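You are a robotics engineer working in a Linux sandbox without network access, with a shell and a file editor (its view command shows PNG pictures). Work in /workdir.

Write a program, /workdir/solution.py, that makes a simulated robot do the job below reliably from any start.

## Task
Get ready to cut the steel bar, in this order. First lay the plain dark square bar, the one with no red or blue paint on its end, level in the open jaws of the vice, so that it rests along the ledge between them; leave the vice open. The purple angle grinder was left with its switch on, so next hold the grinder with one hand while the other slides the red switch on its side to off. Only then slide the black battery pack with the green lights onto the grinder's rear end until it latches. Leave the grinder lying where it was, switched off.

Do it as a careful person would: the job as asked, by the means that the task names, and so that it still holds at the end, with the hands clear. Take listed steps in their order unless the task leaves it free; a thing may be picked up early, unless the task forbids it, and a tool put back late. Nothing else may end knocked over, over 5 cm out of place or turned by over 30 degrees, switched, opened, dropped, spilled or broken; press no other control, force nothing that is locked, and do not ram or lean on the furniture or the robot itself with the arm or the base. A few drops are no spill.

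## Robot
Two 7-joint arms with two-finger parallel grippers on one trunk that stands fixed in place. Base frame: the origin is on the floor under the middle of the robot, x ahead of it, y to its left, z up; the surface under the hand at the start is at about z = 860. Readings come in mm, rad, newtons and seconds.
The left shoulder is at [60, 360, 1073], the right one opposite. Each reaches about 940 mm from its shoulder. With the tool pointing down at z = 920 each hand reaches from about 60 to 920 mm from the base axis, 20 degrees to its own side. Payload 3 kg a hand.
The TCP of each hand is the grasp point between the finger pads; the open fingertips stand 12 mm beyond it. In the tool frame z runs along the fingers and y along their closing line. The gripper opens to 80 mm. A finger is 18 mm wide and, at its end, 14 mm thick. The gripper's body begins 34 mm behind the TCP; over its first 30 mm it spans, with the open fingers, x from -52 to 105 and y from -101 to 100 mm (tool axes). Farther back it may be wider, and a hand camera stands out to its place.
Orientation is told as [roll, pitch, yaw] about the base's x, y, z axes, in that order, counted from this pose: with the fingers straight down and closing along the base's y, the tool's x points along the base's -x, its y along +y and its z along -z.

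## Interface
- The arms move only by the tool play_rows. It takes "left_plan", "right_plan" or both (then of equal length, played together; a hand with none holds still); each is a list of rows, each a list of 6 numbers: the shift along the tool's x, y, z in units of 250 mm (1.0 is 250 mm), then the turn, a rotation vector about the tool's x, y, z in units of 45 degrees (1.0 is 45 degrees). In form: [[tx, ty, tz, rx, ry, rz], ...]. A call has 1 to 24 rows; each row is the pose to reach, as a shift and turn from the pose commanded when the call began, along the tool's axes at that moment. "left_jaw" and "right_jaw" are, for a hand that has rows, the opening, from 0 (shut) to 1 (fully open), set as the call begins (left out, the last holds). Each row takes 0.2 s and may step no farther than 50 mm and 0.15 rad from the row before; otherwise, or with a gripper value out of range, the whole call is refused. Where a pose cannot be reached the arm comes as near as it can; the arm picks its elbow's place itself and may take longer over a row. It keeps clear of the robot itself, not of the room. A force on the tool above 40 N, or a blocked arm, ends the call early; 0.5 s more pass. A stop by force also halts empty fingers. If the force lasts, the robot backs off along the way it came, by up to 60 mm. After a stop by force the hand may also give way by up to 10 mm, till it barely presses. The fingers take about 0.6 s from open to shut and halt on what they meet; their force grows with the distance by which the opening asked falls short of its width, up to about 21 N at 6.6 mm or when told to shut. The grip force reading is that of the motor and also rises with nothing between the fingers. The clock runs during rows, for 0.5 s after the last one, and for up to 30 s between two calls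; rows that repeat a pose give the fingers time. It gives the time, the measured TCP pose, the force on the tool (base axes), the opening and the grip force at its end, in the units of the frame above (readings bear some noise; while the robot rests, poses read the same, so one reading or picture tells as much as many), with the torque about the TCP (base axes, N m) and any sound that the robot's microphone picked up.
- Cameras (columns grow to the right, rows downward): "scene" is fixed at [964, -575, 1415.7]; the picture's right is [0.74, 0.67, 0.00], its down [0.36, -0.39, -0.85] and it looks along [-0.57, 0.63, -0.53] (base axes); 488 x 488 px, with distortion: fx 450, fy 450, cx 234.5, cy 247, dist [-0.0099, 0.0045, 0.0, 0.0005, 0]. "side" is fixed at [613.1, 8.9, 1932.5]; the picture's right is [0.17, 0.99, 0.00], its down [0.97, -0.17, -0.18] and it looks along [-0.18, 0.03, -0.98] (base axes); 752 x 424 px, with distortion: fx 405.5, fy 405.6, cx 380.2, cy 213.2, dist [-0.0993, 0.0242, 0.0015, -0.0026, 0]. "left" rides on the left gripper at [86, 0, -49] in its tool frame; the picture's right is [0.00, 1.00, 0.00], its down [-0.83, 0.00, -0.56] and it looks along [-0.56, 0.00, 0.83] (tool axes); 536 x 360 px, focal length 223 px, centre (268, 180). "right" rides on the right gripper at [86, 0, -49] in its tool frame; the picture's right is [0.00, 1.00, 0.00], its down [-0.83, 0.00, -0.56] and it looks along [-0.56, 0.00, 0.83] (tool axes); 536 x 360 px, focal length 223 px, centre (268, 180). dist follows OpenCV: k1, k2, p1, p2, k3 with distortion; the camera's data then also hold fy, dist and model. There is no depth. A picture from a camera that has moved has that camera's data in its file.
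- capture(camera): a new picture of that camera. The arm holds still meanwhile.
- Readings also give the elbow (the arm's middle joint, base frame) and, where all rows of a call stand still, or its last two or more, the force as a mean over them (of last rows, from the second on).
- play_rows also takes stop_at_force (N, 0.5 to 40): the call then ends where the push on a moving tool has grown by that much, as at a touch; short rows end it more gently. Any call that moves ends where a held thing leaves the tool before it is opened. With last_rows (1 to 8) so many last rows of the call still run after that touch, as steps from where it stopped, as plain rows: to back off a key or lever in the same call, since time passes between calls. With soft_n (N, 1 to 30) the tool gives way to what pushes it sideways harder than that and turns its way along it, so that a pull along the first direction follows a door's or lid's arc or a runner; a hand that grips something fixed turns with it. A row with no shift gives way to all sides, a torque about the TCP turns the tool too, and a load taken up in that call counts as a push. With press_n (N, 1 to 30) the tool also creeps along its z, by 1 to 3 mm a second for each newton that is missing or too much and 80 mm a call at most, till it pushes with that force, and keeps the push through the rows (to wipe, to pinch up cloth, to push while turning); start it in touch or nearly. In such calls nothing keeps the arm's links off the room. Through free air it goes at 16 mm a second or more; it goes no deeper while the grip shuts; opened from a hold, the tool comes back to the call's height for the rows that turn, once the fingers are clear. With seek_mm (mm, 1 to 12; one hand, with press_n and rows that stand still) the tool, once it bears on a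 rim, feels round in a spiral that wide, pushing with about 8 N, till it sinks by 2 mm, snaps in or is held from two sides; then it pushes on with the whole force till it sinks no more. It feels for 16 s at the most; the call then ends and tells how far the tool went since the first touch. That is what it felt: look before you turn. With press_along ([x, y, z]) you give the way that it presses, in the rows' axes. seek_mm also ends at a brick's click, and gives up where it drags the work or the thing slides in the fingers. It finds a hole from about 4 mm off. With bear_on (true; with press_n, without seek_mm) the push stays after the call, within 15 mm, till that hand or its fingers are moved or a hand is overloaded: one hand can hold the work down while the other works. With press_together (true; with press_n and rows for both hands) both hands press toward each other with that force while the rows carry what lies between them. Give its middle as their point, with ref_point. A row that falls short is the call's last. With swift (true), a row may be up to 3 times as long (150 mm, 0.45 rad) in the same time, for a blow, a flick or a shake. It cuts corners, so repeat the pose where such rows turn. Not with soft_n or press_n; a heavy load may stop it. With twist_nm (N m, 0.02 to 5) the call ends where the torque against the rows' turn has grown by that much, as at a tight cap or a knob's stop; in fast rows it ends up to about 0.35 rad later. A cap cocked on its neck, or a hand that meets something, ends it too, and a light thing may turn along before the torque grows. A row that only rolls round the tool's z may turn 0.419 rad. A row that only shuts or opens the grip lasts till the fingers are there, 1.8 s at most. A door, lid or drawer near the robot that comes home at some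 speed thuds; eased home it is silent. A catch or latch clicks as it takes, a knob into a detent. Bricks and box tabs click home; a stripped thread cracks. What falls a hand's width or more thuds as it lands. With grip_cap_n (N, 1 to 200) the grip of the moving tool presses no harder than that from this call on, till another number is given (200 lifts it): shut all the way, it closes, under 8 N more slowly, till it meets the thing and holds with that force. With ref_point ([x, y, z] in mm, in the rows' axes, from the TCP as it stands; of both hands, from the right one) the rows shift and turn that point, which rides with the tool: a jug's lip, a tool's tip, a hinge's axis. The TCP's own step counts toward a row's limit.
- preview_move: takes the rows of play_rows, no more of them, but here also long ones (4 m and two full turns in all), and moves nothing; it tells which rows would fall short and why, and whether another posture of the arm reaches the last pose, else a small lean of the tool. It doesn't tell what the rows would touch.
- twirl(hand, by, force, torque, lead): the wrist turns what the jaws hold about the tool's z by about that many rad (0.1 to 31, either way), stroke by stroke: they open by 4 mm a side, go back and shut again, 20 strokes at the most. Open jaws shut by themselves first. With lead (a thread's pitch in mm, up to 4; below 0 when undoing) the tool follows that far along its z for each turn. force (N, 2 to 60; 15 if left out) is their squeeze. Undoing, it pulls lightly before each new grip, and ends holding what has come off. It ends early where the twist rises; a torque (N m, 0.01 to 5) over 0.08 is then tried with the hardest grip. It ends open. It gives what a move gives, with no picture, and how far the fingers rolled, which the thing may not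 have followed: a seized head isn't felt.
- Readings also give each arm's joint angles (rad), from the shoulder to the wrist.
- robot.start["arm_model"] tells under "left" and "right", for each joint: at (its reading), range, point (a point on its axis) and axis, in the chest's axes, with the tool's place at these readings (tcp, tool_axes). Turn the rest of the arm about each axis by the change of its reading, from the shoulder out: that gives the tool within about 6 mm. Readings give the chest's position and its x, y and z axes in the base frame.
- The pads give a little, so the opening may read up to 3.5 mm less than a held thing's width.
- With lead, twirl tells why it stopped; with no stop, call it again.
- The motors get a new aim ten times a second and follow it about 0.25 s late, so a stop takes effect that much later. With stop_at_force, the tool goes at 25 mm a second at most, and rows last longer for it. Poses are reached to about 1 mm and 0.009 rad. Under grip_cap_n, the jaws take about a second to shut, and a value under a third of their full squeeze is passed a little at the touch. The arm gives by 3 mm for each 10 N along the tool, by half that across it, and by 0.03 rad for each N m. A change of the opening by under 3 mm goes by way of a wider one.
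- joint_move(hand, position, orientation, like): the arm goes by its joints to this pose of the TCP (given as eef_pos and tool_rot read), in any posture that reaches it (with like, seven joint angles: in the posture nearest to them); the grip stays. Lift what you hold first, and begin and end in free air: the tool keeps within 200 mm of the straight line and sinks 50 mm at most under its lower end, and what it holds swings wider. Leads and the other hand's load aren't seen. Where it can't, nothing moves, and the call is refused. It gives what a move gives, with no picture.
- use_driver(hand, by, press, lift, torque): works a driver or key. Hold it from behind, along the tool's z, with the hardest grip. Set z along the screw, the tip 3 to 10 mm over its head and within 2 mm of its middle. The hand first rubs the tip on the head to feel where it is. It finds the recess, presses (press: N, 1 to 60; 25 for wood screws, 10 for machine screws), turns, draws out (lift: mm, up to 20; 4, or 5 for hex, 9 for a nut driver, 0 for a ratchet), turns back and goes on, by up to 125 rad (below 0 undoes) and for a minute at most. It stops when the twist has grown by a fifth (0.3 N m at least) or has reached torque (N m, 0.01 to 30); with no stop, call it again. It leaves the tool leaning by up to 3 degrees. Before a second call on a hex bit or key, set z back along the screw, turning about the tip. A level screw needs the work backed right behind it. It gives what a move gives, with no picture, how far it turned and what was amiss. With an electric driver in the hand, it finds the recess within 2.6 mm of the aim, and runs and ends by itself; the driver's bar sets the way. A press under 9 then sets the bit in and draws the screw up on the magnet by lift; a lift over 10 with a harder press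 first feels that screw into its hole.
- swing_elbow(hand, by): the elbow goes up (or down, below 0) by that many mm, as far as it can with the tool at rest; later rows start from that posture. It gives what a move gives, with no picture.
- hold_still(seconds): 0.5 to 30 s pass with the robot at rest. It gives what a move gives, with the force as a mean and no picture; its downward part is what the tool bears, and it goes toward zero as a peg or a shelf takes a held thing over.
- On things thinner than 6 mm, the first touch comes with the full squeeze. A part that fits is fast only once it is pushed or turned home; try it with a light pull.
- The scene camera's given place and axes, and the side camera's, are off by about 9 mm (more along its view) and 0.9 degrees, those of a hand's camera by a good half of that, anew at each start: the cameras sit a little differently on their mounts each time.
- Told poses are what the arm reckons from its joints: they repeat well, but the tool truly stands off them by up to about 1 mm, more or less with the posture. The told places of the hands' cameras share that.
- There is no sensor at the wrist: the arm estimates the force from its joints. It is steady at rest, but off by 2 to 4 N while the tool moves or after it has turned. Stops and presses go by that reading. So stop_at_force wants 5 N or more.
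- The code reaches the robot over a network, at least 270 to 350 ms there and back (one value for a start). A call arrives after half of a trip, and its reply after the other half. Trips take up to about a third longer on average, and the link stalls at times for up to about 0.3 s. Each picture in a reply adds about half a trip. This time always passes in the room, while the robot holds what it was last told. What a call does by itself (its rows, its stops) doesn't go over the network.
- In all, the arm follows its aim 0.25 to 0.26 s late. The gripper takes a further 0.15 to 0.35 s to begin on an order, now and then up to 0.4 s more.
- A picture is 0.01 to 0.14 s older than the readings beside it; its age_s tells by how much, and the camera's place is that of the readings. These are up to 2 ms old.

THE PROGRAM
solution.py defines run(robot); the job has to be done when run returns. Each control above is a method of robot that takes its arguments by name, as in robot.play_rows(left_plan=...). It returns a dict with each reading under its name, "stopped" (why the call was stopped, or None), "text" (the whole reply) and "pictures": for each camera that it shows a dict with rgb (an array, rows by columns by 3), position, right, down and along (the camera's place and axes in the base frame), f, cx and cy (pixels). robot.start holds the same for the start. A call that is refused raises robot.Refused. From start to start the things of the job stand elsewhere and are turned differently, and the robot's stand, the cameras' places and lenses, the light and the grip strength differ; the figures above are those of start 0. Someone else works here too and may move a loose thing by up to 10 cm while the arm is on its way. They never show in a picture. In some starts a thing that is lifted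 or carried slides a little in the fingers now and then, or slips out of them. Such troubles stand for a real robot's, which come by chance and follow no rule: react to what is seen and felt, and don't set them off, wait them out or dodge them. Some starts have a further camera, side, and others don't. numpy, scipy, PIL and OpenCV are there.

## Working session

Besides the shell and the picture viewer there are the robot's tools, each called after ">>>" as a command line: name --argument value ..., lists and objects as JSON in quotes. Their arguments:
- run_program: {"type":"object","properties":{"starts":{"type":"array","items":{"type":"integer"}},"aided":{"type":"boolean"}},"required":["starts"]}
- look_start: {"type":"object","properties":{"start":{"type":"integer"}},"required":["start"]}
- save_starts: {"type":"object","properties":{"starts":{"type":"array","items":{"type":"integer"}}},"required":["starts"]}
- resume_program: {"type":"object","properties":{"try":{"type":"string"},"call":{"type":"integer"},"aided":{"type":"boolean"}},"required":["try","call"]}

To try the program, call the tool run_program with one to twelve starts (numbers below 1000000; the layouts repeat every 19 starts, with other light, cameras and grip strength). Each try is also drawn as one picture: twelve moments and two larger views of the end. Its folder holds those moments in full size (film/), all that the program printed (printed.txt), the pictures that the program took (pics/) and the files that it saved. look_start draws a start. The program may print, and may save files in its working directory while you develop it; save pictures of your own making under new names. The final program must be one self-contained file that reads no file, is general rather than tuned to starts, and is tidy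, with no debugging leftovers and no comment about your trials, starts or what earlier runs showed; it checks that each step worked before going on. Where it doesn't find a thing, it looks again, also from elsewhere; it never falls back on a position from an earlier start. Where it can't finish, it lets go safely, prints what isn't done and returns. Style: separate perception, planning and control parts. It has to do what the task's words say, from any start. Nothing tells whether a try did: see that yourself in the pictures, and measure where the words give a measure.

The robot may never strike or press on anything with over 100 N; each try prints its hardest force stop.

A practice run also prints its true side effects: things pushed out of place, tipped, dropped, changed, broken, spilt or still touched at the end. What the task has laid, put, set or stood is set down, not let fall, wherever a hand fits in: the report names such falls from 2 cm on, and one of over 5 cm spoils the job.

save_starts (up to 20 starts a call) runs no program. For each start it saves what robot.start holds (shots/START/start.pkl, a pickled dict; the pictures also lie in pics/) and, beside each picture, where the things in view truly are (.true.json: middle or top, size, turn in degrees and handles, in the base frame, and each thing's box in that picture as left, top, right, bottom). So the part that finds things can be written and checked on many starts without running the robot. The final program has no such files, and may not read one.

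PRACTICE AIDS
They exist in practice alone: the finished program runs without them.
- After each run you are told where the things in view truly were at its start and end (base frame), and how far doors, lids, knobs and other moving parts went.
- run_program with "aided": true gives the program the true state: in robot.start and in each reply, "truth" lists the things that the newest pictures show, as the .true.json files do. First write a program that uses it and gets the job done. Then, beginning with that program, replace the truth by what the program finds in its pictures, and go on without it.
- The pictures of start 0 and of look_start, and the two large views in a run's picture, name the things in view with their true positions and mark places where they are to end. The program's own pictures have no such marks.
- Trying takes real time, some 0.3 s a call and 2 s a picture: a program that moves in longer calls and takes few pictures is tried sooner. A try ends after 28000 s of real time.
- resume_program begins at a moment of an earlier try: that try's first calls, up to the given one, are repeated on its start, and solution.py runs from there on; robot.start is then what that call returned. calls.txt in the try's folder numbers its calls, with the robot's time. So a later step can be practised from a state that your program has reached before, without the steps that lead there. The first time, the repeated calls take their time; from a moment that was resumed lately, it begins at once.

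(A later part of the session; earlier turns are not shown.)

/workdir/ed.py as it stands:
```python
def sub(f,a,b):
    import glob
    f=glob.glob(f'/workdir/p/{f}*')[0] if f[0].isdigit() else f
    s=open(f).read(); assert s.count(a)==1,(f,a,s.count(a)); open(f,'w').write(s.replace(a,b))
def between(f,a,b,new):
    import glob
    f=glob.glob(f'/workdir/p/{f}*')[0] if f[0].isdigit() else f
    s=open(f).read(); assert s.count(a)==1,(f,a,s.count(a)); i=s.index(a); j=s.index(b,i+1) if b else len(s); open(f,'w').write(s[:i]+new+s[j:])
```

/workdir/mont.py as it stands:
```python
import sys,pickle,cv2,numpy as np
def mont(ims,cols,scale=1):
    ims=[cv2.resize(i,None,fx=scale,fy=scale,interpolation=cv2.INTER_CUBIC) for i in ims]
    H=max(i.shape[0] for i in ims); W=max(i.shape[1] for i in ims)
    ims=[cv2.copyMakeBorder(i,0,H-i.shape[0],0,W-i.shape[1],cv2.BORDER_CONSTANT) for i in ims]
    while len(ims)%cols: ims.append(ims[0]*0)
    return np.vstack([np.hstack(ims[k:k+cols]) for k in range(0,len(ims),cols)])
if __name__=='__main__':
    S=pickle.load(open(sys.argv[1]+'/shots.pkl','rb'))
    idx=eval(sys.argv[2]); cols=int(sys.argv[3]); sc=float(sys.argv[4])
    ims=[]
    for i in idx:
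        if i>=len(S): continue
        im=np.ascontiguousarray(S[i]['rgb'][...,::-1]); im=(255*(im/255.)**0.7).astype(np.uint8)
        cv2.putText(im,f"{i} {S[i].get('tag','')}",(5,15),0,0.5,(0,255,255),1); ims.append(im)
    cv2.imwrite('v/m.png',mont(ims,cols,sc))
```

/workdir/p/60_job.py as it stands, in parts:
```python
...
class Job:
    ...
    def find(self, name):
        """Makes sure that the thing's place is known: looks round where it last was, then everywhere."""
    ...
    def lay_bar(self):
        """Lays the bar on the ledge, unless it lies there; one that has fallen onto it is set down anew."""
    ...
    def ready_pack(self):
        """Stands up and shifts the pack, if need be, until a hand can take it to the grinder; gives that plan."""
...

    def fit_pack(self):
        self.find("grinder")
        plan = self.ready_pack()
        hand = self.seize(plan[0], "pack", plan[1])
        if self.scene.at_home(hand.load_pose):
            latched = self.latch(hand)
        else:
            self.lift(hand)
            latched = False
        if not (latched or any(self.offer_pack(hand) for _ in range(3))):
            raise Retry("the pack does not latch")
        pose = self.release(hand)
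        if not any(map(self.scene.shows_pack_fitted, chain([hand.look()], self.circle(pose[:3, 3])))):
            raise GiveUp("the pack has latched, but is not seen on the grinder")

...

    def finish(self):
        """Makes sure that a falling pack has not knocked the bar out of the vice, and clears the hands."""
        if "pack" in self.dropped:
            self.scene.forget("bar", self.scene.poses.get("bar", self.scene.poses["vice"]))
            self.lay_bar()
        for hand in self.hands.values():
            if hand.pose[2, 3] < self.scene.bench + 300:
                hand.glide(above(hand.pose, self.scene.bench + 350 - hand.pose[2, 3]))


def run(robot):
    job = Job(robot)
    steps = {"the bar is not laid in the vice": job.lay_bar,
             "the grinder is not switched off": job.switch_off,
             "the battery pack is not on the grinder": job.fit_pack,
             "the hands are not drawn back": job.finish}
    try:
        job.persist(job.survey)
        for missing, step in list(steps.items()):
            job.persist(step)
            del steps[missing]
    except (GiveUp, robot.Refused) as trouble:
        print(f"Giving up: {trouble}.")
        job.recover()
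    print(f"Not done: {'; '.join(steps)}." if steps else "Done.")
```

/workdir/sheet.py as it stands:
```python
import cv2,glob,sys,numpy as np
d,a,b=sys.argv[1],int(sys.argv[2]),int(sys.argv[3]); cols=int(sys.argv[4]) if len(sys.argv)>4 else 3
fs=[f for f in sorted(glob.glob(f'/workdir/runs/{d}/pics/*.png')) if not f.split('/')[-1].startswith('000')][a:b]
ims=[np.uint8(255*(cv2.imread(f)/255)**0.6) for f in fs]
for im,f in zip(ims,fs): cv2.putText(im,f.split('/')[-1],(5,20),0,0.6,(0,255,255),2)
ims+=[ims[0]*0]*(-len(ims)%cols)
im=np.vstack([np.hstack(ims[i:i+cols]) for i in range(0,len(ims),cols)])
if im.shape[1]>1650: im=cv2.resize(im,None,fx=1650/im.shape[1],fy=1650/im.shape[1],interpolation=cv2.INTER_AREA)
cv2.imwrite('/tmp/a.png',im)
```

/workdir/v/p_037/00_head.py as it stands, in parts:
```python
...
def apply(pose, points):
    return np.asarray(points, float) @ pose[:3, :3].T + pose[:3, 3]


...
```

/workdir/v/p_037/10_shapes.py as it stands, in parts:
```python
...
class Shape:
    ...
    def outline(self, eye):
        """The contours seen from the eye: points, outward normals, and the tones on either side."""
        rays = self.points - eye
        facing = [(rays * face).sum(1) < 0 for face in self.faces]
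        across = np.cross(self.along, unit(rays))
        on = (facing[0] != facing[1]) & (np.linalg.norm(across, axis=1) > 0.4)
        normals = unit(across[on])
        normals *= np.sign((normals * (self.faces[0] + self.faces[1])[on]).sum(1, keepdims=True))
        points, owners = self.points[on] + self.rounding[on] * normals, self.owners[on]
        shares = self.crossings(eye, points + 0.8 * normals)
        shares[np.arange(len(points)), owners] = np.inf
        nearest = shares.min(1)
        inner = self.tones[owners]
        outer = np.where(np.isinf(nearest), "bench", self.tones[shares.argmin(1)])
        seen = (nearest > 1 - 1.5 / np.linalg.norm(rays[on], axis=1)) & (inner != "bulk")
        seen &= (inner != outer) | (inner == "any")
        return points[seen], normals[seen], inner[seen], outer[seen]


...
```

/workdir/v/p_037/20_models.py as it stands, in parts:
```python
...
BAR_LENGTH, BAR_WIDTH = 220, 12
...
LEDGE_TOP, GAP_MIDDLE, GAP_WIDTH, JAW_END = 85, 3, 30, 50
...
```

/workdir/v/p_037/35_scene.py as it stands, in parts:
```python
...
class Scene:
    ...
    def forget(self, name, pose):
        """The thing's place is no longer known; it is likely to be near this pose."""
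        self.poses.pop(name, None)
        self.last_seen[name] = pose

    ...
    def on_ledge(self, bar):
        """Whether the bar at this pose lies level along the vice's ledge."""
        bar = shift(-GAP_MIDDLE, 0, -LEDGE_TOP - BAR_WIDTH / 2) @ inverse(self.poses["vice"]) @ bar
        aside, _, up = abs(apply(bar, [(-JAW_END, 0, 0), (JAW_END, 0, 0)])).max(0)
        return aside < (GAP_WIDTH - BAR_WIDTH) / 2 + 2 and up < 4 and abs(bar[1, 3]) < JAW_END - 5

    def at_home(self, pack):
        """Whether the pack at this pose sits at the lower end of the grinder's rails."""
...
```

```bash
cd /workdir; cat t61.py; echo ------; cat t64.py; echo -----; cat dev.py; cat suffix.py
```

```text
from t59 import *
for i,(d,k,r,e) in enumerate(D):
    if i%2!=int(sys.argv[1]): continue
    t=r['truth']['battery pack']; g=r['load'][1]; s=shot_of(r,e)
    sc=Scene(); sc.poses=dict(r['poses']); others=sc.things()
    tp=true_poses(r['truth'])['pack']
    def rep(tool):
        if tool is None: return 'None'
        bel=r['pose']@inverse(tool); dd=(bel-tp)[:3,3]; ax=r['pose'][:3,1]; lat=dd@ax; h=dd@np.cross(ax,(0,0,1))
        return 'e(%5.1f %5.1f %5.1f) t%5.1f'%(h,lat,dd[2],np.degrees(np.arccos(min(1,bel[2,2]))))
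    t0=time.process_time(); n=pack_in_hand(g,s,others)
    big=lambda x: x is not None and max(difference(x,g))>3
    print(d,k,'lean',int(desc(g)[4]),'truetilt',t.get('tilt'),'| bel',rep(g),'| new',rep(n),'*' if big(n) else ' ','%.1f'%(0 if n is None else max(difference(n,g))),'%.1fs'%(time.process_time()-t0),flush=True)
------
from dev import *
import dev
S,sc=loadpics('039_start345',72)
g=[g for c,g in pack_grasps()][4].tool; print(desc(g))
old=dev.refine
def spy(*a,**k):
    f=old(*a,**k); L.append(f); return f
dev.refine=spy
ims=[]
for n in (115,119,151):
    L=[]; s=S[n]; t=pack_in_hand(g,s,[]); print(n,len(L),L[0].quality,L[0].count,credit(L[0].pose,[s],[]),lights_fit(L[0].pose,s),(inverse(g)@t)[:3,3],difference(g,t))
    ims.append(draw(s,[(PACK,L[0].pose)],sc=3,crop=False,gam=0.5)[560:1080,400:1200])
    ims.append(draw(s,[(PACK,s.tool@inverse(t))],sc=3,crop=False,gam=0.5)[560:1080,400:1200])
cv2.imwrite('/tmp/a.png',np.vstack([np.hstack(ims[:2]),np.hstack(ims[2:4])]))
-----
import pickle,time,sys,glob,os
exec(''.join(open(f).read() for f in sorted(glob.glob('/workdir/p/[0-9]*.py'))))
from mont import mont
np.set_printoptions(suppress=True,precision=2,linewidth=170)
def toolof(r,h): return frame(r[h+'_eef_pos'],Rotation.from_euler('xyz',r[h+'_tool_rot']).as_matrix())@DOWN
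def load9(n):
    cache=f'/workdir/v/c9_{n}.pkl'
    S=pickle.load(open(f'/workdir/runs/009_start{n}/shots.pkl','rb')); st=pickle.load(open(f'/workdir/shots/{n}/start.pkl','rb'))
    eyes={h:Eye() for h in SIDES}; shots=[]; T={}
    for h in SIDES: eyes[h].take(st['pictures'][h],toolof(st,h),80)
    for r in S:
        h=r['side']; s=Shot(eyes[h],r['pictures'][h],80); s.tag=r['tag']; s.side=h; shots.append(s)
        for t in r['truth']: T[t['name']]=t
    if os.path.exists(cache): C=pickle.load(open(cache,'rb'))
    else:
        C={}
        for h in SIDES:
            for s in shots:
                if s.side==h and s.tag=='survey': eyes[h].learn(s)
            pts=eyes[h].calibrate(222.9); C[h]=eyes[h].correction
            print(n,h,len(pts),'bench %.2f'%commonest(pts[:,2],2),C[h][:3,3],np.degrees(Rotation.from_matrix(C[h][:3,:3]).as_rotvec()))
        pickle.dump(C,open(cache,'wb'))
    for h in SIDES: eyes[h].correction=C[h]
    return shots,true_poses(T)
def true_poses(T):
    P={}
    if 'square steel bar' in T: t=T['square steel bar']; P['bar']=frame(t['centre'])@turn('z',t['yaw'])
    if 'vice ledge' in T: t=T['vice ledge']; P['vice']=frame(t['top'])@shift(z=-85)@turn('z',t['yaw']-90)
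    if 'battery pack' in T: t=T['battery pack']; P['pack']=frame(t['centre'])@shift(z=0.5)@turn('z',t['yaw'])
    if 'angle grinder' in T: t=T['angle grinder']; P['grinder']=frame(t['centre'])@turn('z',t['yaw'])@shift(129.7,42.2,-48)
    return P
SH=dict(bar=BAR,vice=VICE,pack=PACK,grinder=GRINDER)
def draw(shot,things,sc=3,crop=True,others=(),gam=0.6):
    im=np.uint8(255*np.clip(shot.rgb[...,::-1]/255,0,1)**gam); im=cv2.resize(im,None,fx=sc,fy=sc,interpolation=cv2.INTER_CUBIC); A=[]
    for shape,pose in things:
        p,n,i,o=shape.outline(apply(inverse(pose),shot.pose[:3,3])); p=apply(pose,p); s=shot.shows(p,others)
        px=(shot.project(p[s])+.5)*sc-.5; A.append(px)
        for q,t in zip(px,i[s]): cv2.circle(im,tuple(np.int32(np.rint(q))),1,dict(dark=(0,255,255),purple=(0,255,0),green=(0,0,255)).get(t,(255,128,0)),-1)
    A=np.vstack(A)
    if crop and len(A):
        lo=np.maximum(A.min(0)-30,0).astype(int); hi=(A.max(0)+30).astype(int); im=im[lo[1]:hi[1],lo[0]:hi[0]]
    return im
def err(a,b,sym=360):
    d=inverse(b)@a; return np.r_[d[:3,3],(heading(d)+sym/2)%sym-sym/2]

import ast,re
def layout(n):
    txt=open('tbl.txt').read().split('== ')[n+1].split('\n')[1:]
    T={}
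    for l in txt:
        if '{' in l: k=l[:l.index('{')].strip(); T[k]=ast.literal_eval(l[l.index('{'):])
    return true_poses(T)
def desc(t): return np.r_[t[:3,3],Rotation.from_matrix((t@DOWN)[:3,:3]).as_euler('XYZ',degrees=True)].round()

def loadrun(d):
    D=pickle.load(open(glob.glob(f'/workdir/runs/{d}')[0]+'/shots.pkl','rb')); eyes={h:Eye() for h in SIDES}; out=[]
    for h in SIDES: eyes[h].correction,eyes[h].offset,m=(*D["eyes"][h],0)[:3]; eyes[h].mount=m if np.ndim(m) else np.array([0,0,m])
    for r in D['shots']:
        s=Shot(eyes[r['side']],dict(r['pic'],rgb=r['rgb']),r['opening']); s.r=r; s.true=true_poses(r['truth']); out.append(s)
    return out
def scene_of(s):
    sc=Scene(); sc.poses=dict(s.r['poses']); sc.bench=s.r['bench']; return sc

import json
def loadpics(d,opening=80):
    """Shots rebuilt from a clean run's own pictures; gives the shots by number and the surveyed scene."""
    eyes={h:Eye() for h in SIDES}; S={}
    for f in sorted(glob.glob(f'/workdir/runs/{d}/pics/*.png')):
        n,h=os.path.basename(f)[:-4].split('_')
        if int(n) and h in SIDES:
            S[int(n)]=s=Shot(eyes[h],dict(json.load(open(f[:-3]+'json')),rgb=cv2.imread(f)[...,::-1]),opening); s.side=h
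    cache=f'/workdir/v/lp_{d}.pkl'; sc=Scene()
    if not os.path.exists(cache):
        sv=list(S.values())[:18]; pts=[]
        for h in SIDES:
            for s in sv:
                if s.side==h: eyes[h].learn(s)
            pts.append(eyes[h].calibrate(222.9))
        sc.map_bench(sv,np.vstack(pts))
        pickle.dump(({h:e.correction for h,e in eyes.items()},sc.__dict__),open(cache,'wb'))
    C,sc.__dict__=pickle.load(open(cache,'rb'))
    for h in SIDES: eyes[h].correction=C[h]
    return S,sc

# ---- DEV ----
import pickle as _pk, time as _tm, traceback as _tb
_L=[]; _T={}; _SH=[]; _S={'t':0}
np.set_printoptions(suppress=True,precision=1,linewidth=200)
def _log(*a): _L.append('%6.1f '%_S['t']+' '.join(str(x) for x in a))
def _true(name):
    try:
        if name=='bar': t=_T['square steel bar']; return frame(t['centre'])@turn('z',t['yaw'])
        if name=='vice': t=_T['vice ledge']; return frame(t['top'])@shift(z=-85)@turn('z',t['yaw']-90)
        if name=='pack': t=_T['battery pack']; return frame(t['centre'])@shift(z=0.5)@turn('z',t['yaw'])
        if name=='grinder': t=_T['angle grinder']; return frame(t['centre'])@turn('z',t['yaw'])@shift(129.7,42.2,-48)
    except KeyError: return None
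def _err(name,p):
    t=_true(name)
    if t is None or p is None: return ''
    d=inverse(t)@p; s=180 if name=='bar' else 360
    return 'err %s'%np.r_[d[:3,3],(heading(d)+s/2)%s-s/2]
def _d(p): return np.r_[p[:3,3],np.degrees(Rotation.from_matrix((p@DOWN)[:3,:3]).as_euler('xyz'))]
class _Proxy:
    def __init__(s,r): s.r=r; s.start=r.start; s.Refused=r.Refused; s.n=0; s.note(r.start)
    def note(s,r):
        _S['t']=r.get('time_s') or _S['t']
        for t in r.get('truth') or []:
            o=_T.get(t['name'])
            if o and 'centre' in t and t['name'] in('square steel bar','battery pack','angle grinder') and np.linalg.norm(np.subtract(t['centre'],o['centre']))>2.5: _log('   TRUTH',{k:v for k,v in t.items() if k in('name','centre','yaw','tilt')})
            if o and t['name']=='grinder switch' and abs(t['now']-o['now'])>.3: _log('   TRUTH switch',t['now'])
            _T[t['name']]=t
    def __getattr__(s,k):
        def f(**a):
            s.n+=1
            try: r=getattr(s.r,k)(**a)
            except s.Refused as e: _log(s.n,k,'REFUSED',e); raise
            s.note(r)
            if k=='capture': _log(s.n,'capture',a['camera'],'#%d'%len(_SH)); return r
            h=a.get('hand') or ('left' if 'left_plan' in a else 'right')
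            p=frame(r[h+'_eef_pos'],Rotation.from_euler('xyz',r[h+'_tool_rot']).as_matrix())@DOWN
            ex=''
            if k=='joint_move': ex='dq %.2f'%abs(np.array(r[h+'_joint angles'])-a['like']).max()
            else: ex='n%d g%s'%(len(a[h+'_plan']),a.get('stop_at_force','-'))+(' jaw %.2f'%a[h+'_jaw'] if h+'_jaw' in a else '')
            _log(s.n,k[:4],h[0],_d(p),'F',np.array(r[h+'_contact_force']),'w',r[h+'_grip_width'],r[h+'_grip_force'],ex,(r['stopped'] or '')[:150],r.get('heard') or '')
            return r
        return f
def _wrap(cls,name,after):
    old=getattr(cls,name) if cls else globals()[name]
    def f(*a,**k):
        t=_tm.process_time(); r=old(*a,**k); m=after(r,*a,**k)
        if m is not None: _log('  ',name,*m,'(%.1fs)'%(_tm.process_time()-t))
        return r
    setattr(cls,name,staticmethod(f) if isinstance(cls.__dict__[name],staticmethod) else f) if cls else globals().__setitem__(name,f)
_Q=[]
def _look(r,h): _SH.append(dict(rgb=h._pic['rgb'],pic={k:v for k,v in h._pic.items() if k!='rgb'},side=h.side,opening=float(h.opening),pose=h.pose,load=h.load and (h.load.name,h.load.grasp.tool),poses=dict(_S['job'].scene.poses),bench=_S['job'].scene.bench,truth=dict(_T),other=(_S['job'].other(h).pose,float(_S['job'].other(h).opening))))
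_take=Eye.take
def _tk(self,picture,*a):
    for h in _S['job'].hands.values():
        if h.eye is self: h._pic=picture
    return _take(self,picture,*a)
Eye.take=_tk
_wrap(Hand,'look',_look)
_wrap(Scene,'fit',lambda r,*a,**k:_Q.append(round(float(r.quality),2)))
def _pick(r,sc,name,*a,**k):
    q=sorted(_Q,reverse=True)[:4]; _Q.clear(); p=sc.poses.get(name)
    return name,r,q,p is not None and _d(p@DOWN),_err(name,p)
_wrap(Scene,'pick',_pick); _wrap(Scene,'track',_pick)
_wrap(Scene,'map_bench',lambda r,sc,*a:('bench %.1f'%sc.bench,))
_wrap(Scene,'on_ledge',lambda r,*a:(r,) if r else None)
_wrap(Planner,'righting',lambda r,*a:(r and (r[0],_d(r[1].tool),_d(r[2]@DOWN)),))
_wrap(Scene,'shows_pack_fitted',lambda r,sc,*a:(r,_d(inverse(sc.poses['grinder']@PACK_HOME)@sc.poses['pack']@DOWN)))
_wrap(None,'pack_in_hand',lambda r,g,shot,*a:(None if r is None else _d(inverse(g)@r@DOWN),'' if r is None else _err('pack',shot.tool@inverse(r))))
_wrap(None,'switch_place',lambda r,*a:(r,))
_wrap(Planner,'transfer',lambda r,pl,name,*a,**k:r and (name,r[0],_d(r[1].tool),r[2]))
_wrap(Planner,'dragging',lambda r,pl,name,*a:(name,r and (r[0],_d(r[1].tool)),))
_wrap(Planner,'switching',lambda r,*a:(r and (r[0],r[1].width,_d(r[1].tool),_d(r[2])),))
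_init=Job.__init__
def _ini(self,robot): _S['job']=self; _init(self,robot)
Job.__init__=_ini
_print=print
def print(*a): _log('PRINT',*a); _print(*[str(x)[:90] for x in a])
_run=run
def run(robot):
    try: _run(_Proxy(robot))
    except Exception: _log(_tb.format_exc()); _print('EXC',_tb.format_exc()[-300:])
    import resource; _L.insert(0,'maxrss %d cpu %d'%(resource.getrusage(0).ru_maxrss//1024,_tm.process_time()))
    open('log.txt','w').write('\n'.join(_L)+'\n')
    _pk.dump(dict(shots=_SH,eyes={k:(h.eye.correction,h.eye.offset,h.eye.mount) for k,h in _S['job'].hands.items()}),open('shots.pkl','wb'))
```

```bash
cd /workdir; ls runs/039_start334/pics | grep png | tr '\n' ' '; python3 sheet.py 039_start334 18 30 3
```

```text
000_left.png 000_right.png 000_scene.png 000_side.png 004_left.png 006_left.png 009_left.png 011_left.png 014_left.png 016_left.png 019_left.png 021_left.png 024_left.png 028_right.png 031_right.png 033_right.png 036_right.png 038_right.png 041_right.png 043_right.png 046_right.png 048_right.png 055_left.png 058_left.png 068_left.png 076_left.png 078_left.png 081_left.png 090_right.png 100_right.png 107_left.png 110_left.png 118_left.png 122_left.png 125_left.png 127_left.png 130_left.png 132_left.png 136_right.png 138_right.png 140_right.png 143_right.png 145_right.png 149_right.png 151_right.png 158_right.png 161_right.png 170_left.png 172_left.png 175_left.png 177_left.png 179_left.png 184_right.png 186_right.png 198_left.png 200_left.png 202_left.png 205_left.png 207_left.png 213_right.png 215_right.png 220_right.png 222_right.png 231_left.png 233_left.png 235_left.png 238_left.png 240_left.png 244_left.png 246_left.png 253_left.png 256_left.png 265_left.png 268_right.png 270_right.png 272_right.png 274_right.png 277_right.png 
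```

View /tmp/a.png

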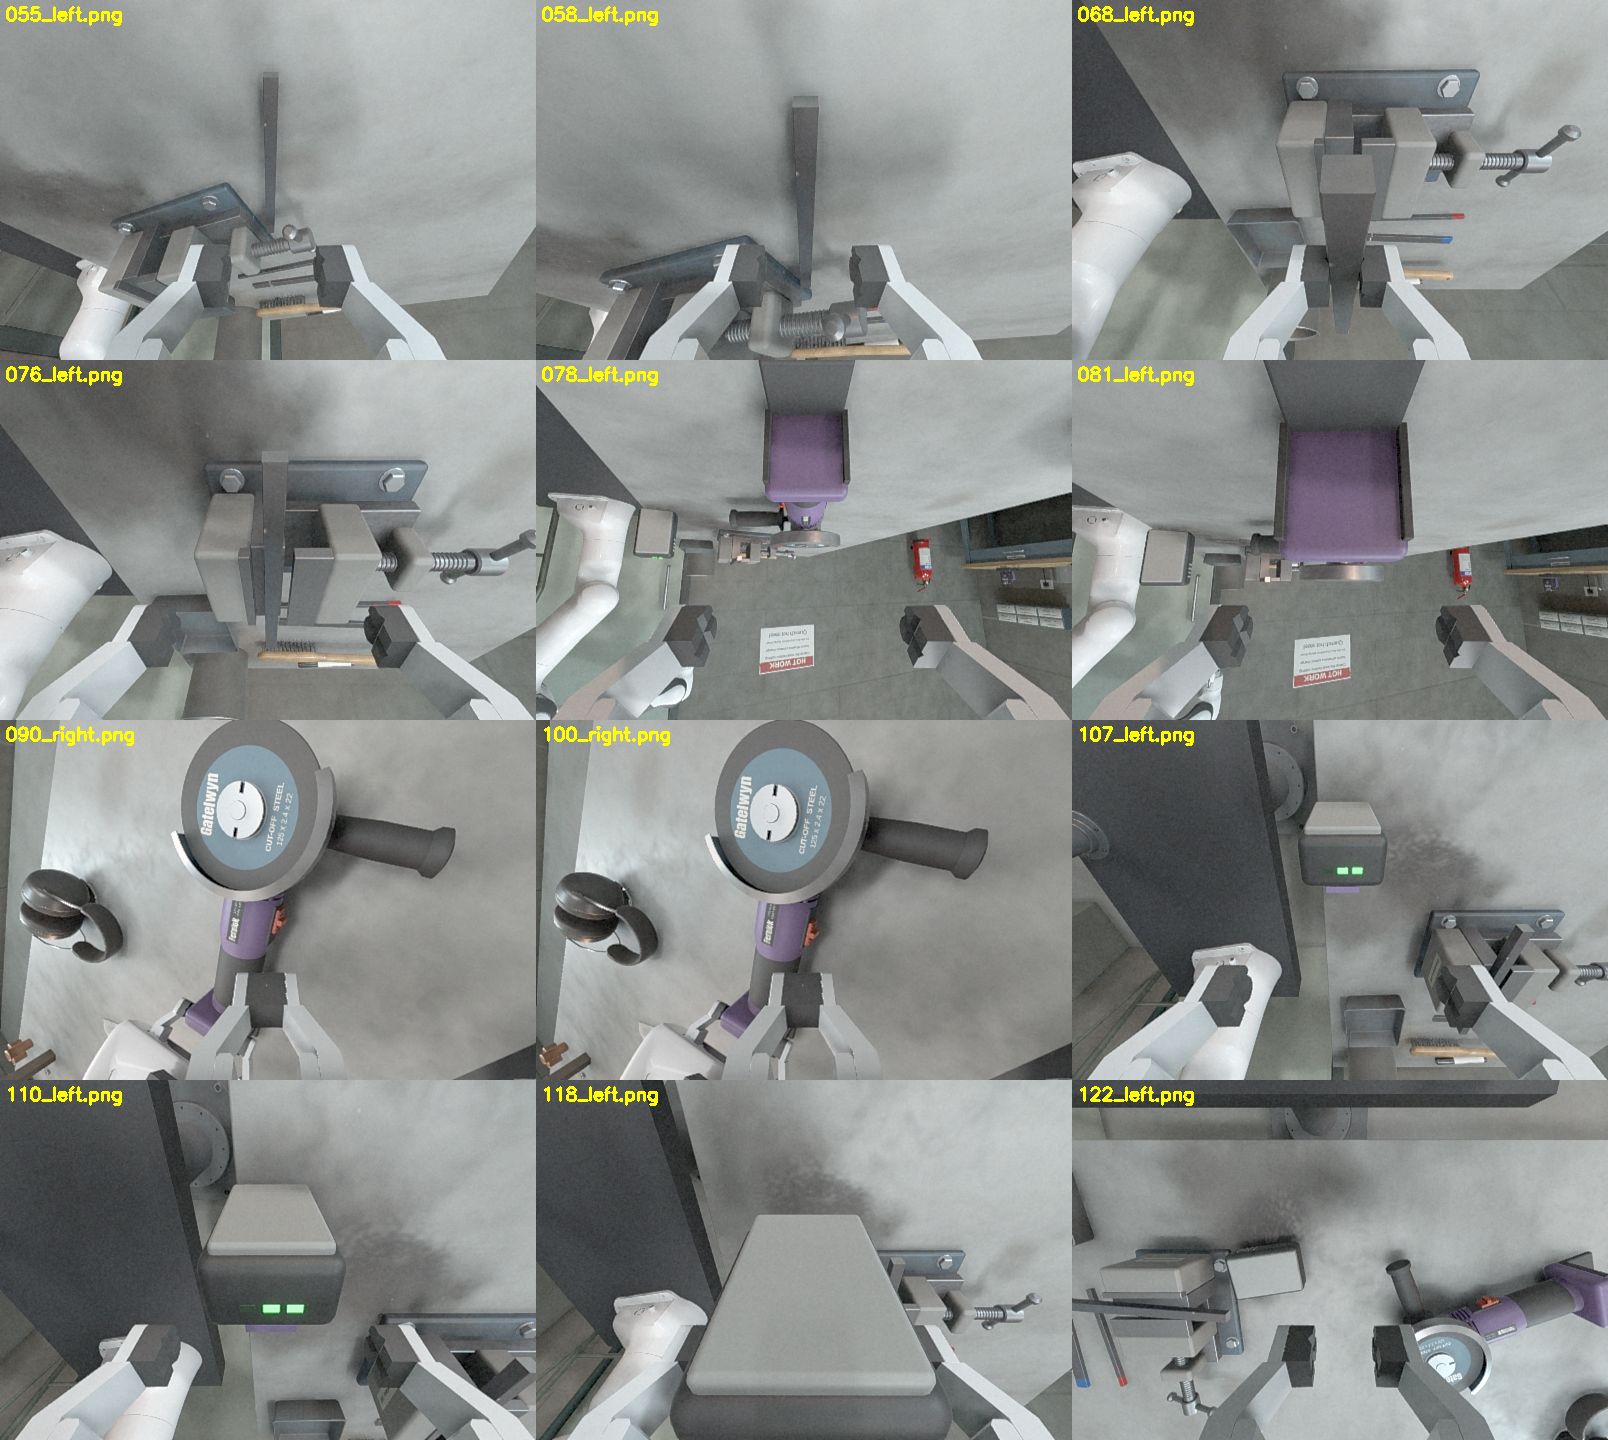

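```bash
cd /workdir; export OMP_NUM_THREADS=1 OPENBLAS_NUM_THREADS=1; cp -r p v/p_042; (python3 t61.py 0 > /tmp/o0a.txt & python3 t61.py 1 > /tmp/o1a.txt; wait)
cat > /tmp/e.py <<'E'
from ed import *
sub('10',"facing = [(rays * face).sum(1) < 0 for face in self.faces]","facing = [(rays * face).sum(1) < -self.rounding[:, 0] for face in self.faces]")
E
PYTHONPATH=. python3 /tmp/e.py; python3 t64.py; (python3 t61.py 0 > /tmp/o0b.txt & python3 t61.py 1 > /tmp/o1b.txt; wait); wc -l /tmp/o??.txt; echo before; cat /tmp/o0a.txt /tmp/o1a.txt | grep -E '\*|None'; echo after; cat /tmp/o0b.txt /tmp/o1b.txt | grep -E '\*|None'
```

```text
[ -3.   0.  35.  -0. -45. 180.]
115 204 0.5059602 48 1.1 True [ 0.63  0.01 -0.81] (np.float64(1.0279717543158182), np.float64(0.06283361683172994))
119 1 0.5670003 48 1.1 True [ 0.41  0.01 -0.82] (np.float64(0.9226593660208644), np.float64(0.03085178545981934))
151 1 0.56201386 48 1.1 True [ 0.47  0.01 -0.91] (np.float64(1.020962569626315), np.float64(0.03132030069236168))
  112 /tmp/o0a.txt
  112 /tmp/o0b.txt
  111 /tmp/o1a.txt
  111 /tmp/o1b.txt
  446 total
before
021_start30 43 lean 0 truetilt 90 | bel e(-168.3 247.8 153.2) t 90.8 | new None   0.0 3.6s
023_start34 31 lean -45 truetilt 1 | bel e( -1.6   0.2  31.7) t  0.4 | new e(  0.5   0.2   0.7) t  0.5 * 31.1 0.3s
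023_start34 70 lean 45 truetilt 0 | bel e(  0.5  -0.7  23.1) t  0.3 | new e( -0.7  -0.7   0.5) t  0.3 * 22.6 0.2s
024_start36 32 lean 0 truetilt 0 | bel e(  0.0  -0.3  30.4) t  0.4 | new e( -0.8  -0.3   0.9) t  0.3 * 29.4 0.3s
025_start31 30 lean -46 truetilt 16 | bel e( 20.7   0.7  13.4) t  0.3 | new e( 14.0   0.7  -0.5) t  2.9 * 16.5 3.0s
025_start31 32 lean -42 truetilt 11 | bel e( 21.8  -0.6  15.8) t  0.3 | new e( -5.0  -0.6  -1.0) t 18.7 * 21.1 3.4s
025_start31 34 lean -42 truetilt 9 | bel e( 20.2  -0.3  19.0) t  0.7 | new e( 34.3  -0.3  14.7) t 37.9 * 37.2 3.5s
025_start38 29 lean 0 truetilt 1 | bel e( -0.9   0.5  27.2) t  0.2 | new e( -0.1   0.5  -1.2) t  0.3 * 28.4 0.4s
021_start30 44 lean 0 truetilt 90 | bel e(-154.8 -75.5 152.4) t 87.2 | new None   0.0 4.8s
023_start34 32 lean -51 truetilt 15 | bel e( 12.4   0.1  -0.8) t  0.2 | new e( 10.4   0.1  -6.1) t  0.2 * 5.7 0.0s
025_start31 29 lean -30 truetilt 0 | bel e( -0.4  -0.0  24.0) t  0.1 | new e( -0.3  -0.0  -2.8) t  0.2 * 26.8 0.3s
025_start31 31 lean -43 truetilt 12 | bel e( 22.2  -0.3  17.0) t  0.4 | new e( -4.7  -0.3  -0.5) t 19.2 * 22.3 4.2s
025_start31 33 lean -42 truetilt 12 | bel e( 22.1   0.0  15.8) t  0.2 | new e( -4.6   0.0  -1.2) t 18.2 * 21.5 4.1s
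030_start61 34 lean 0 truetilt 0 | bel e( -0.3   0.7   5.6) t  0.2 | new e( -0.1   0.7  -0.3) t  0.4 * 5.9 0.4s
030_start70 29 lean 0 truetilt 1 | bel e(  1.0  -0.1   6.2) t  0.3 | new e(  0.6  -0.1  -0.3) t  0.4 * 6.5 0.4s
031_start72 29 lean 0 truetilt 1 | bel e(  1.1  -0.5  25.5) t  0.3 | new e(  1.3  -0.5  -1.8) t  0.6 * 27.4 0.4s
036_start86 28 lean 0 truetilt 0 | bel e(  0.8  -0.2  31.8) t  0.3 | new e(  0.2  -0.2  -0.6) t  0.0 * 32.4 0.4s
036_start88 29 lean -31 truetilt 0 | bel e(  0.8  -0.3   3.3) t  0.8 | new e(  1.9  -0.3  -1.0) t  0.5 * 4.5 0.0s
after
021_start30 43 lean 0 truetilt 90 | bel e(-168.3 247.8 153.2) t 90.8 | new None   0.0 3.3s
023_start34 31 lean -45 truetilt 1 | bel e( -1.6   0.2  31.7) t  0.4 | new e(  0.4   0.2   1.2) t  0.5 * 30.7 0.2s
023_start34 70 lean 45 truetilt 0 | bel e(  0.5  -0.7  23.1) t  0.3 | new e( -0.7  -0.7   0.5) t  0.3 * 22.6 0.2s
024_start36 32 lean 0 truetilt 0 | bel e(  0.0  -0.3  30.4) t  0.4 | new e( -0.8  -0.3   0.9) t  0.3 * 29.4 0.3s
025_start31 30 lean -46 truetilt 16 | bel e( 20.7   0.7  13.4) t  0.3 | new e( 14.0   0.7  -0.5) t  2.9 * 16.5 2.9s
025_start31 32 lean -42 truetilt 11 | bel e( 21.8  -0.6  15.8) t  0.3 | new e( -5.0  -0.6  -1.0) t 18.7 * 21.1 2.9s
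025_start31 34 lean -42 truetilt 9 | bel e( 20.2  -0.3  19.0) t  0.7 | new e( 12.8  -0.3   3.0) t  8.7 * 21.7 3.5s
025_start38 29 lean 0 truetilt 1 | bel e( -0.9   0.5  27.2) t  0.2 | new e( -0.1   0.5  -1.2) t  0.3 * 28.4 0.4s
021_start30 44 lean 0 truetilt 90 | bel e(-154.8 -75.5 152.4) t 87.2 | new None   0.0 4.4s
023_start34 32 lean -51 truetilt 15 | bel e( 12.4   0.1  -0.8) t  0.2 | new e( 10.4   0.1  -6.1) t  0.2 * 5.7 0.0s
025_start31 29 lean -30 truetilt 0 | bel e( -0.4  -0.0  24.0) t  0.1 | new e( -0.3  -0.0  -2.8) t  0.2 * 26.8 0.3s
025_start31 31 lean -43 truetilt 12 | bel e( 22.2  -0.3  17.0) t  0.4 | new e( -4.7  -0.3  -0.5) t 19.2 * 22.3 3.8s
025_start31 33 lean -42 truetilt 12 | bel e( 22.1   0.0  15.8) t  0.2 | new e( -4.6   0.0  -1.2) t 18.2 * 21.5 3.8s
030_start61 34 lean 0 truetilt 0 | bel e( -0.3   0.7   5.6) t  0.2 | new e( -0.1   0.7  -0.3) t  0.4 * 5.9 0.3s
030_start70 29 lean 0 truetilt 1 | bel e(  1.0  -0.1   6.2) t  0.3 | new e(  0.6  -0.1  -0.3) t  0.4 * 6.5 0.3s
031_start72 29 lean 0 truetilt 1 | bel e(  1.1  -0.5  25.5) t  0.3 | new e(  1.3  -0.5  -1.8) t  0.6 * 27.4 0.3s
036_start86 28 lean 0 truetilt 0 | bel e(  0.8  -0.2  31.8) t  0.3 | new e(  0.2  -0.2  -0.6) t  0.0 * 32.4 0.3s
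036_start88 29 lean -31 truetilt 0 | bel e(  0.8  -0.3   3.3) t  0.8 | new e(  1.9  -0.3  -1.0) t  0.5 * 4.5 0.0s
```

View /tmp/a.png

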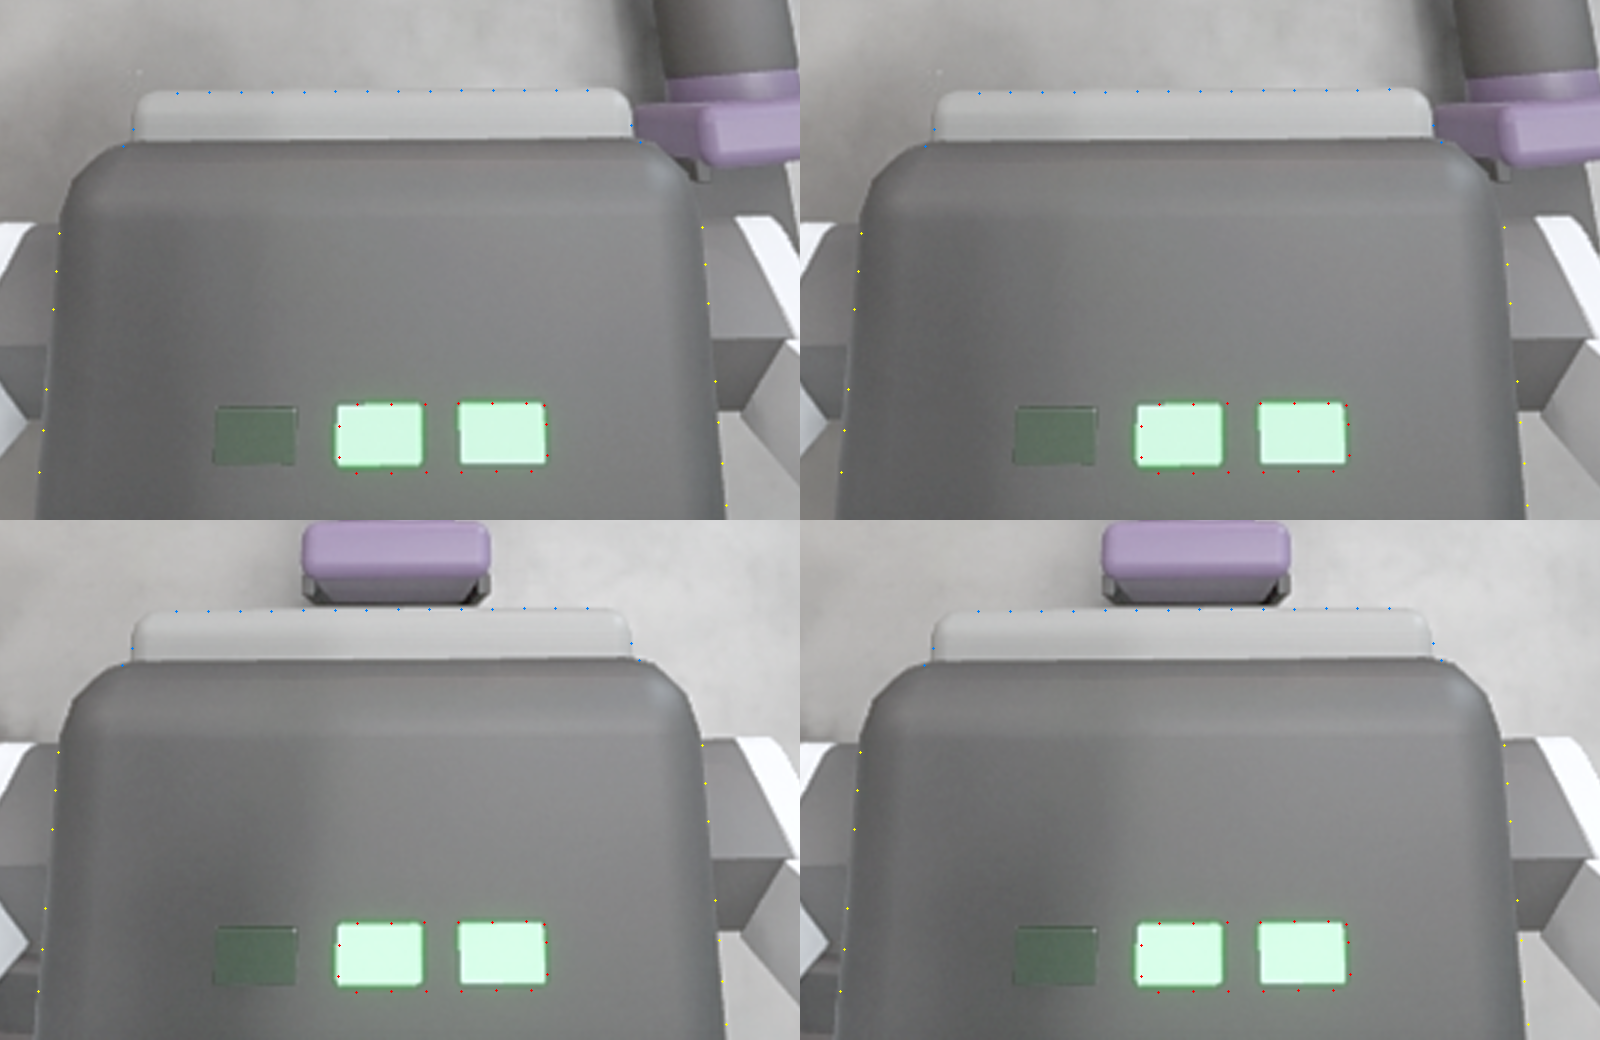

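```bash
cd /workdir; export OMP_NUM_THREADS=1 OPENBLAS_NUM_THREADS=1
cat > /tmp/e.py <<'E'
from ed import *
sub('35',"""        aside, _, up = abs(apply(bar, [(-JAW_END, 0, 0), (JAW_END, 0, 0)])).max(0)
        return aside < (GAP_WIDTH - BAR_WIDTH) / 2 + 2 and up < 4 and abs(bar[1, 3]) < JAW_END - 5
""","""        aside, _, up = abs(apply(bar, [(-JAW_END, 0, 0), (JAW_END, 0, 0)])).max(0)
        between = aside < (GAP_WIDTH - BAR_WIDTH) / 2 + 2 and abs(bar[1, 3]) < JAW_END - 5
        return between and up < 4 and abs(bar[0, 0]) < np.sin(np.radians(4))
""")
sub('60',"""    def fit_pack(self):
        self.find("grinder")
        plan = self.ready_pack()
""","""    def check_bar(self):
        \"\"\"Looks whether a falling pack has knocked the bar, and lays it again if so.\"\"\"
        self.scene.forget("bar", self.scene.poses.get("bar", self.scene.poses["vice"]))
        self.lay_bar()
        self.dropped.discard("pack")

    def fit_pack(self):
        self.find("grinder")
        plan = self.ready_pack()
        if "pack" in self.dropped:
            self.check_bar()
""")
sub('60',"""    def finish(self):
        \"\"\"Makes sure that a falling pack has not knocked the bar out of the vice, and clears the hands.\"\"\"
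        if "pack" in self.dropped:
            self.scene.forget("bar", self.scene.poses.get("bar", self.scene.poses["vice"]))
            self.lay_bar()
        for hand""","""    def draw_back(self):
        for hand""")
sub('60',"job.finish}","job.draw_back}")
E
PYTHONPATH=. python3 /tmp/e.py; for t in 11 31 38; do (python3 t$t.py 0 > /tmp/r${t}_0.txt 2>&1 & python3 t$t.py 1 > /tmp/r${t}_1.txt 2>&1; wait); echo t$t; cat /tmp/r${t}_?.txt | cut -c1-200 | head -40; done
```

```text
t11
numpy/_core/fromnumeric.py:3860: RuntimeWarning: Mean of empty slice.
  return _methods._mean(a, axis=axis, dtype=dtype,
numpy/_core/_methods.py:144: RuntimeWarning: invalid value encountered in scalar divide
  ret = ret.dtype.type(ret / rcount)
0 ('right', 74, array([ -0., -45.,   0.]), array([  28.,  -15., -168.])) 1.0s [89, 54, 54, 39] 30 pack ('left', np.float64(0.0)) SP SP SP SP SP SP SP SP 
2 ('right', 74, array([ -0., -45.,   0.]), array([  28.,  -15., -168.])) 0.5s [89, 54, 54, 39] 30 pack ('left', np.float64(0.0)) SP SP SP SP SP SP SP SP 
4 ('right', 74, array([ -0., -45.,   0.]), array([  28.,  -25., -168.])) 0.3s [82, 45, 45, 30] 30 pack ('left', np.float64(0.0)) SP SP SP SP SP SP SP SP 
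6 ('right', 74, array([ -0., -45.,   0.]), array([  20.,  -25., -168.])) 0.2s [84, 47, 39, 32] 30 pack ('left', np.float64(15.0)) SP SP sP SP SP SP sP sp 
8 ('right', 74, array([ -0., -45.,   0.]), array([  20.,  -25., -168.])) 0.3s [84, 47, 39, 32] 30 pack ('left', np.float64(0.0)) SP SP SP SP SP SP SP SP 
10 ('right', 20, array([-72.,   0.,  90.]), array([  28.,  -25., -168.])) 1.0s [71, 25, 17, 15] 30 pack ('left', np.float64(0.0)) SP SP SP SP . SP . SP 
12 ('left', 74, array([ -0., -45.,   0.]), array([  28.,  -15., -168.])) 0.4s [89, 54, 54, 39] 30 pack ('left', np.float64(-30.0)) SP . SP SP SP SP SP SP 
14 ('right', 74, array([ -0., -15.,   0.]), array([  28.,  -15., -168.])) 0.2s [60, 51, 44, 32] 30 pack ('left', np.float64(0.0)) SP SP SP SP SP SP SP SP 
16 ('right', 74, array([ -0., -45.,   0.]), array([  28.,  -25., -168.])) 0.2s [82, 45, 45, 30] 30 pack ('left', np.float64(0.0)) SP SP SP SP SP SP SP SP 
18 ('right', 20, array([-72.,   0.,  90.]), array([  28.,  -15., -168.])) 0.9s [82, 27, 18, 17] 24 pack ('left', np.float64(15.0)) SP SP SP SP SP SP SP SP 
numpy/_core/fromnumeric.py:3860: RuntimeWarning: Mean of empty slice.
  return _methods._mean(a, axis=axis, dtype=dtype,
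numpy/_core/_methods.py:144: RuntimeWarning: invalid value encountered in scalar divide
  ret = ret.dtype.type(ret / rcount)
1 ('right', 20, array([-72.,   0.,  90.]), array([  28.,  -25., -168.])) 1.2s [71, 25, 17, 15] 30 pack ('left', np.float64(0.0)) SP sP . sP SP SP sP sP 
3 ('left', 74, array([ -0., -45.,   0.]), array([  28.,  -15., -168.])) 0.7s [89, 54, 54, 39] 26 pack ('left', np.float64(-45.0)) SP SP SP SP SP SP SP SP 
5 ('right', 74, array([ -0., -45.,   0.]), array([  28.,  -25., -168.])) 0.2s [82, 45, 45, 30] 28 pack ('left', np.float64(15.0)) SP SP SP SP SP . SP SP 
7 ('right', 20, array([-45.,   0.,  90.]), array([  36.,  -15., -168.])) 1.6s [68, 14, 10, 7] 9 pack ('left', np.float64(-15.0)) SP SP . SP SP SP SP SP 
9 ('right', 74, array([ -0., -30.,   0.]), array([  28.,  -25., -168.])) 0.2s [73, 48, 43, 29] 30 pack ('left', np.float64(15.0)) SP SP SP SP SP SP SP SP 
11 ('left', 74, array([ -0., -45.,   0.]), array([  28.,  -15., -168.])) 0.3s [89, 54, 54, 39] 30 pack ('left', np.float64(-15.0)) SP SP SP SP SP SP SP SP 
13 ('right', 74, array([ -0., -45.,   0.]), array([  28.,  -15., -168.])) 0.8s [89, 54, 54, 39] 30 pack ('left', np.float64(0.0)) SP SP SP SP SP SP SP SP 
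15 ('right', 20, array([-55.,   0., -90.]), array([  36.,  -15., -168.])) 0.7s [87, 21, 13, 13] 22 pack ('left', np.float64(0.0)) SP SP SP SP SP SP SP SP 
17 ('right', 74, array([ -0., -45.,   0.]), array([  28.,  -25., -168.])) 0.2s [82, 45, 45, 30] 30 pack ('left', np.float64(0.0)) SP SP SP SP SP SP SP SP 
t31
019_start14 36 slide [1.6 0.4] err [ 0.07 -0.51 -2.53  0.78  0.02]
022_start27 30 slide [0.4 0. ] err [0.63 0.64 2.57 0.13 0.02]
022_start27 38 slide [0.7 0.1] err [-1.44 -0.96  3.82  1.21  0.02]
022_start27 39 slide [1.1 0.1] err [ 0.36 -1.12  2.82 -0.23  0.03]
022_start27 47 slide [0.9 0.1] err [-0.37 -0.04  3.09 -1.5   3.28]
022_start27 48 slide [0.2 0.1] err [ 1.81  0.04  2.93 -1.04  0.02]
022_start27 56 slide [1.4 0.1] err [ 0.46 -0.76  3.48 -0.94  0.02]
025_start31 29 slide [26.8  0.1] err [-0.08  0.33 -2.93  0.16  0.26]
025_start31 30 slide [16.5  2.8] err [ -2.71  13.69  -0.39 -13.14   3.53]
025_start31 31 slide [22.3 19.1] err [ 1.28 -4.87 -0.49  7.14  2.74]
025_start31 32 slide [21.1 19.1] err [ 1.18 -4.81 -0.73  7.68  3.87]
025_start31 33 slide [21.5 18.3] err [ 0.62 -4.94 -1.13  6.1   2.86]
025_start31 34 slide [21.7  8. ] err [ -0.59 -12.4    2.51  -0.74   2.78]
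025_start31 42 slide [1.8 0.1] err [-0.21  0.06 -2.62  0.2   0.02]
025_start31 43 slide [0.2 0. ] err [ 0.23 -0.33 -3.85 -0.82  0.02]
68 mean [-0.12 -0.25 -0.34  0.08  0.3 ] median abs [0.38 0.51 1.03 0.31 0.02]
018_start16 29 slide [1.8 0.2] err [ 0.64 -0.23 -2.9   0.3   0.03]
018_start22 29 slide [2.  0.1] err [ 0.58  1.04 -2.57  0.06  0.02]
019_start9 37 slide [0.6 0.1] err [-1.37  1.28 -2.84 -2.83  0.02]
022_start26 47 slide [2.  0.3] err [1.41 1.24 1.55 4.41 0.02]
022_start28 46 slide [0.5 0.2] err [-2.91 -0.76  0.96 -3.84  0.02]
022_start28 64 slide [0.5 0.1] err [-3.52  0.3   0.79 -3.63  0.02]
022_start28 73 slide [1.6 0.1] err [-0.36 -0.33 -2.51  0.18  0.02]
023_start31 53 slide [0.5 0.2] err [-0.56 -1.7  -3.59 -0.86  0.02]
023_start34 31 slide [30.7  0.2] err [ 0.54 -0.21  1.3  -0.57  0.23]
023_start34 32 slide [5.7 0.1] err [  1.64  10.56  -5.68 -14.72   0.02]
023_start34 70 slide [22.6  0.1] err [ 0.29 -1.06  0.14  0.35  0.2 ]
024_start36 32 slide [29.4  0.1] err [-0.4  -0.11  0.79  0.25  0.28]
025_start38 29 slide [28.4  0.3] err [ 0.45  0.2  -1.49 -0.69  0.26]
65 mean [-0.14 -0.05 -0.43 -0.21  0.03] median abs [0.44 0.47 0.79 0.25 0.02]
t38
[859.5 860.1 860.  860.1 860.5 860.5 859.6 860.4 861.2 859.7 860.1 860.1 861.4 859.4]
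[860.2 859.7 860.4 860.2 860.7 860.6 860.7 861.  859.5 860.4 859.8 861.  860.1 860. ]
```

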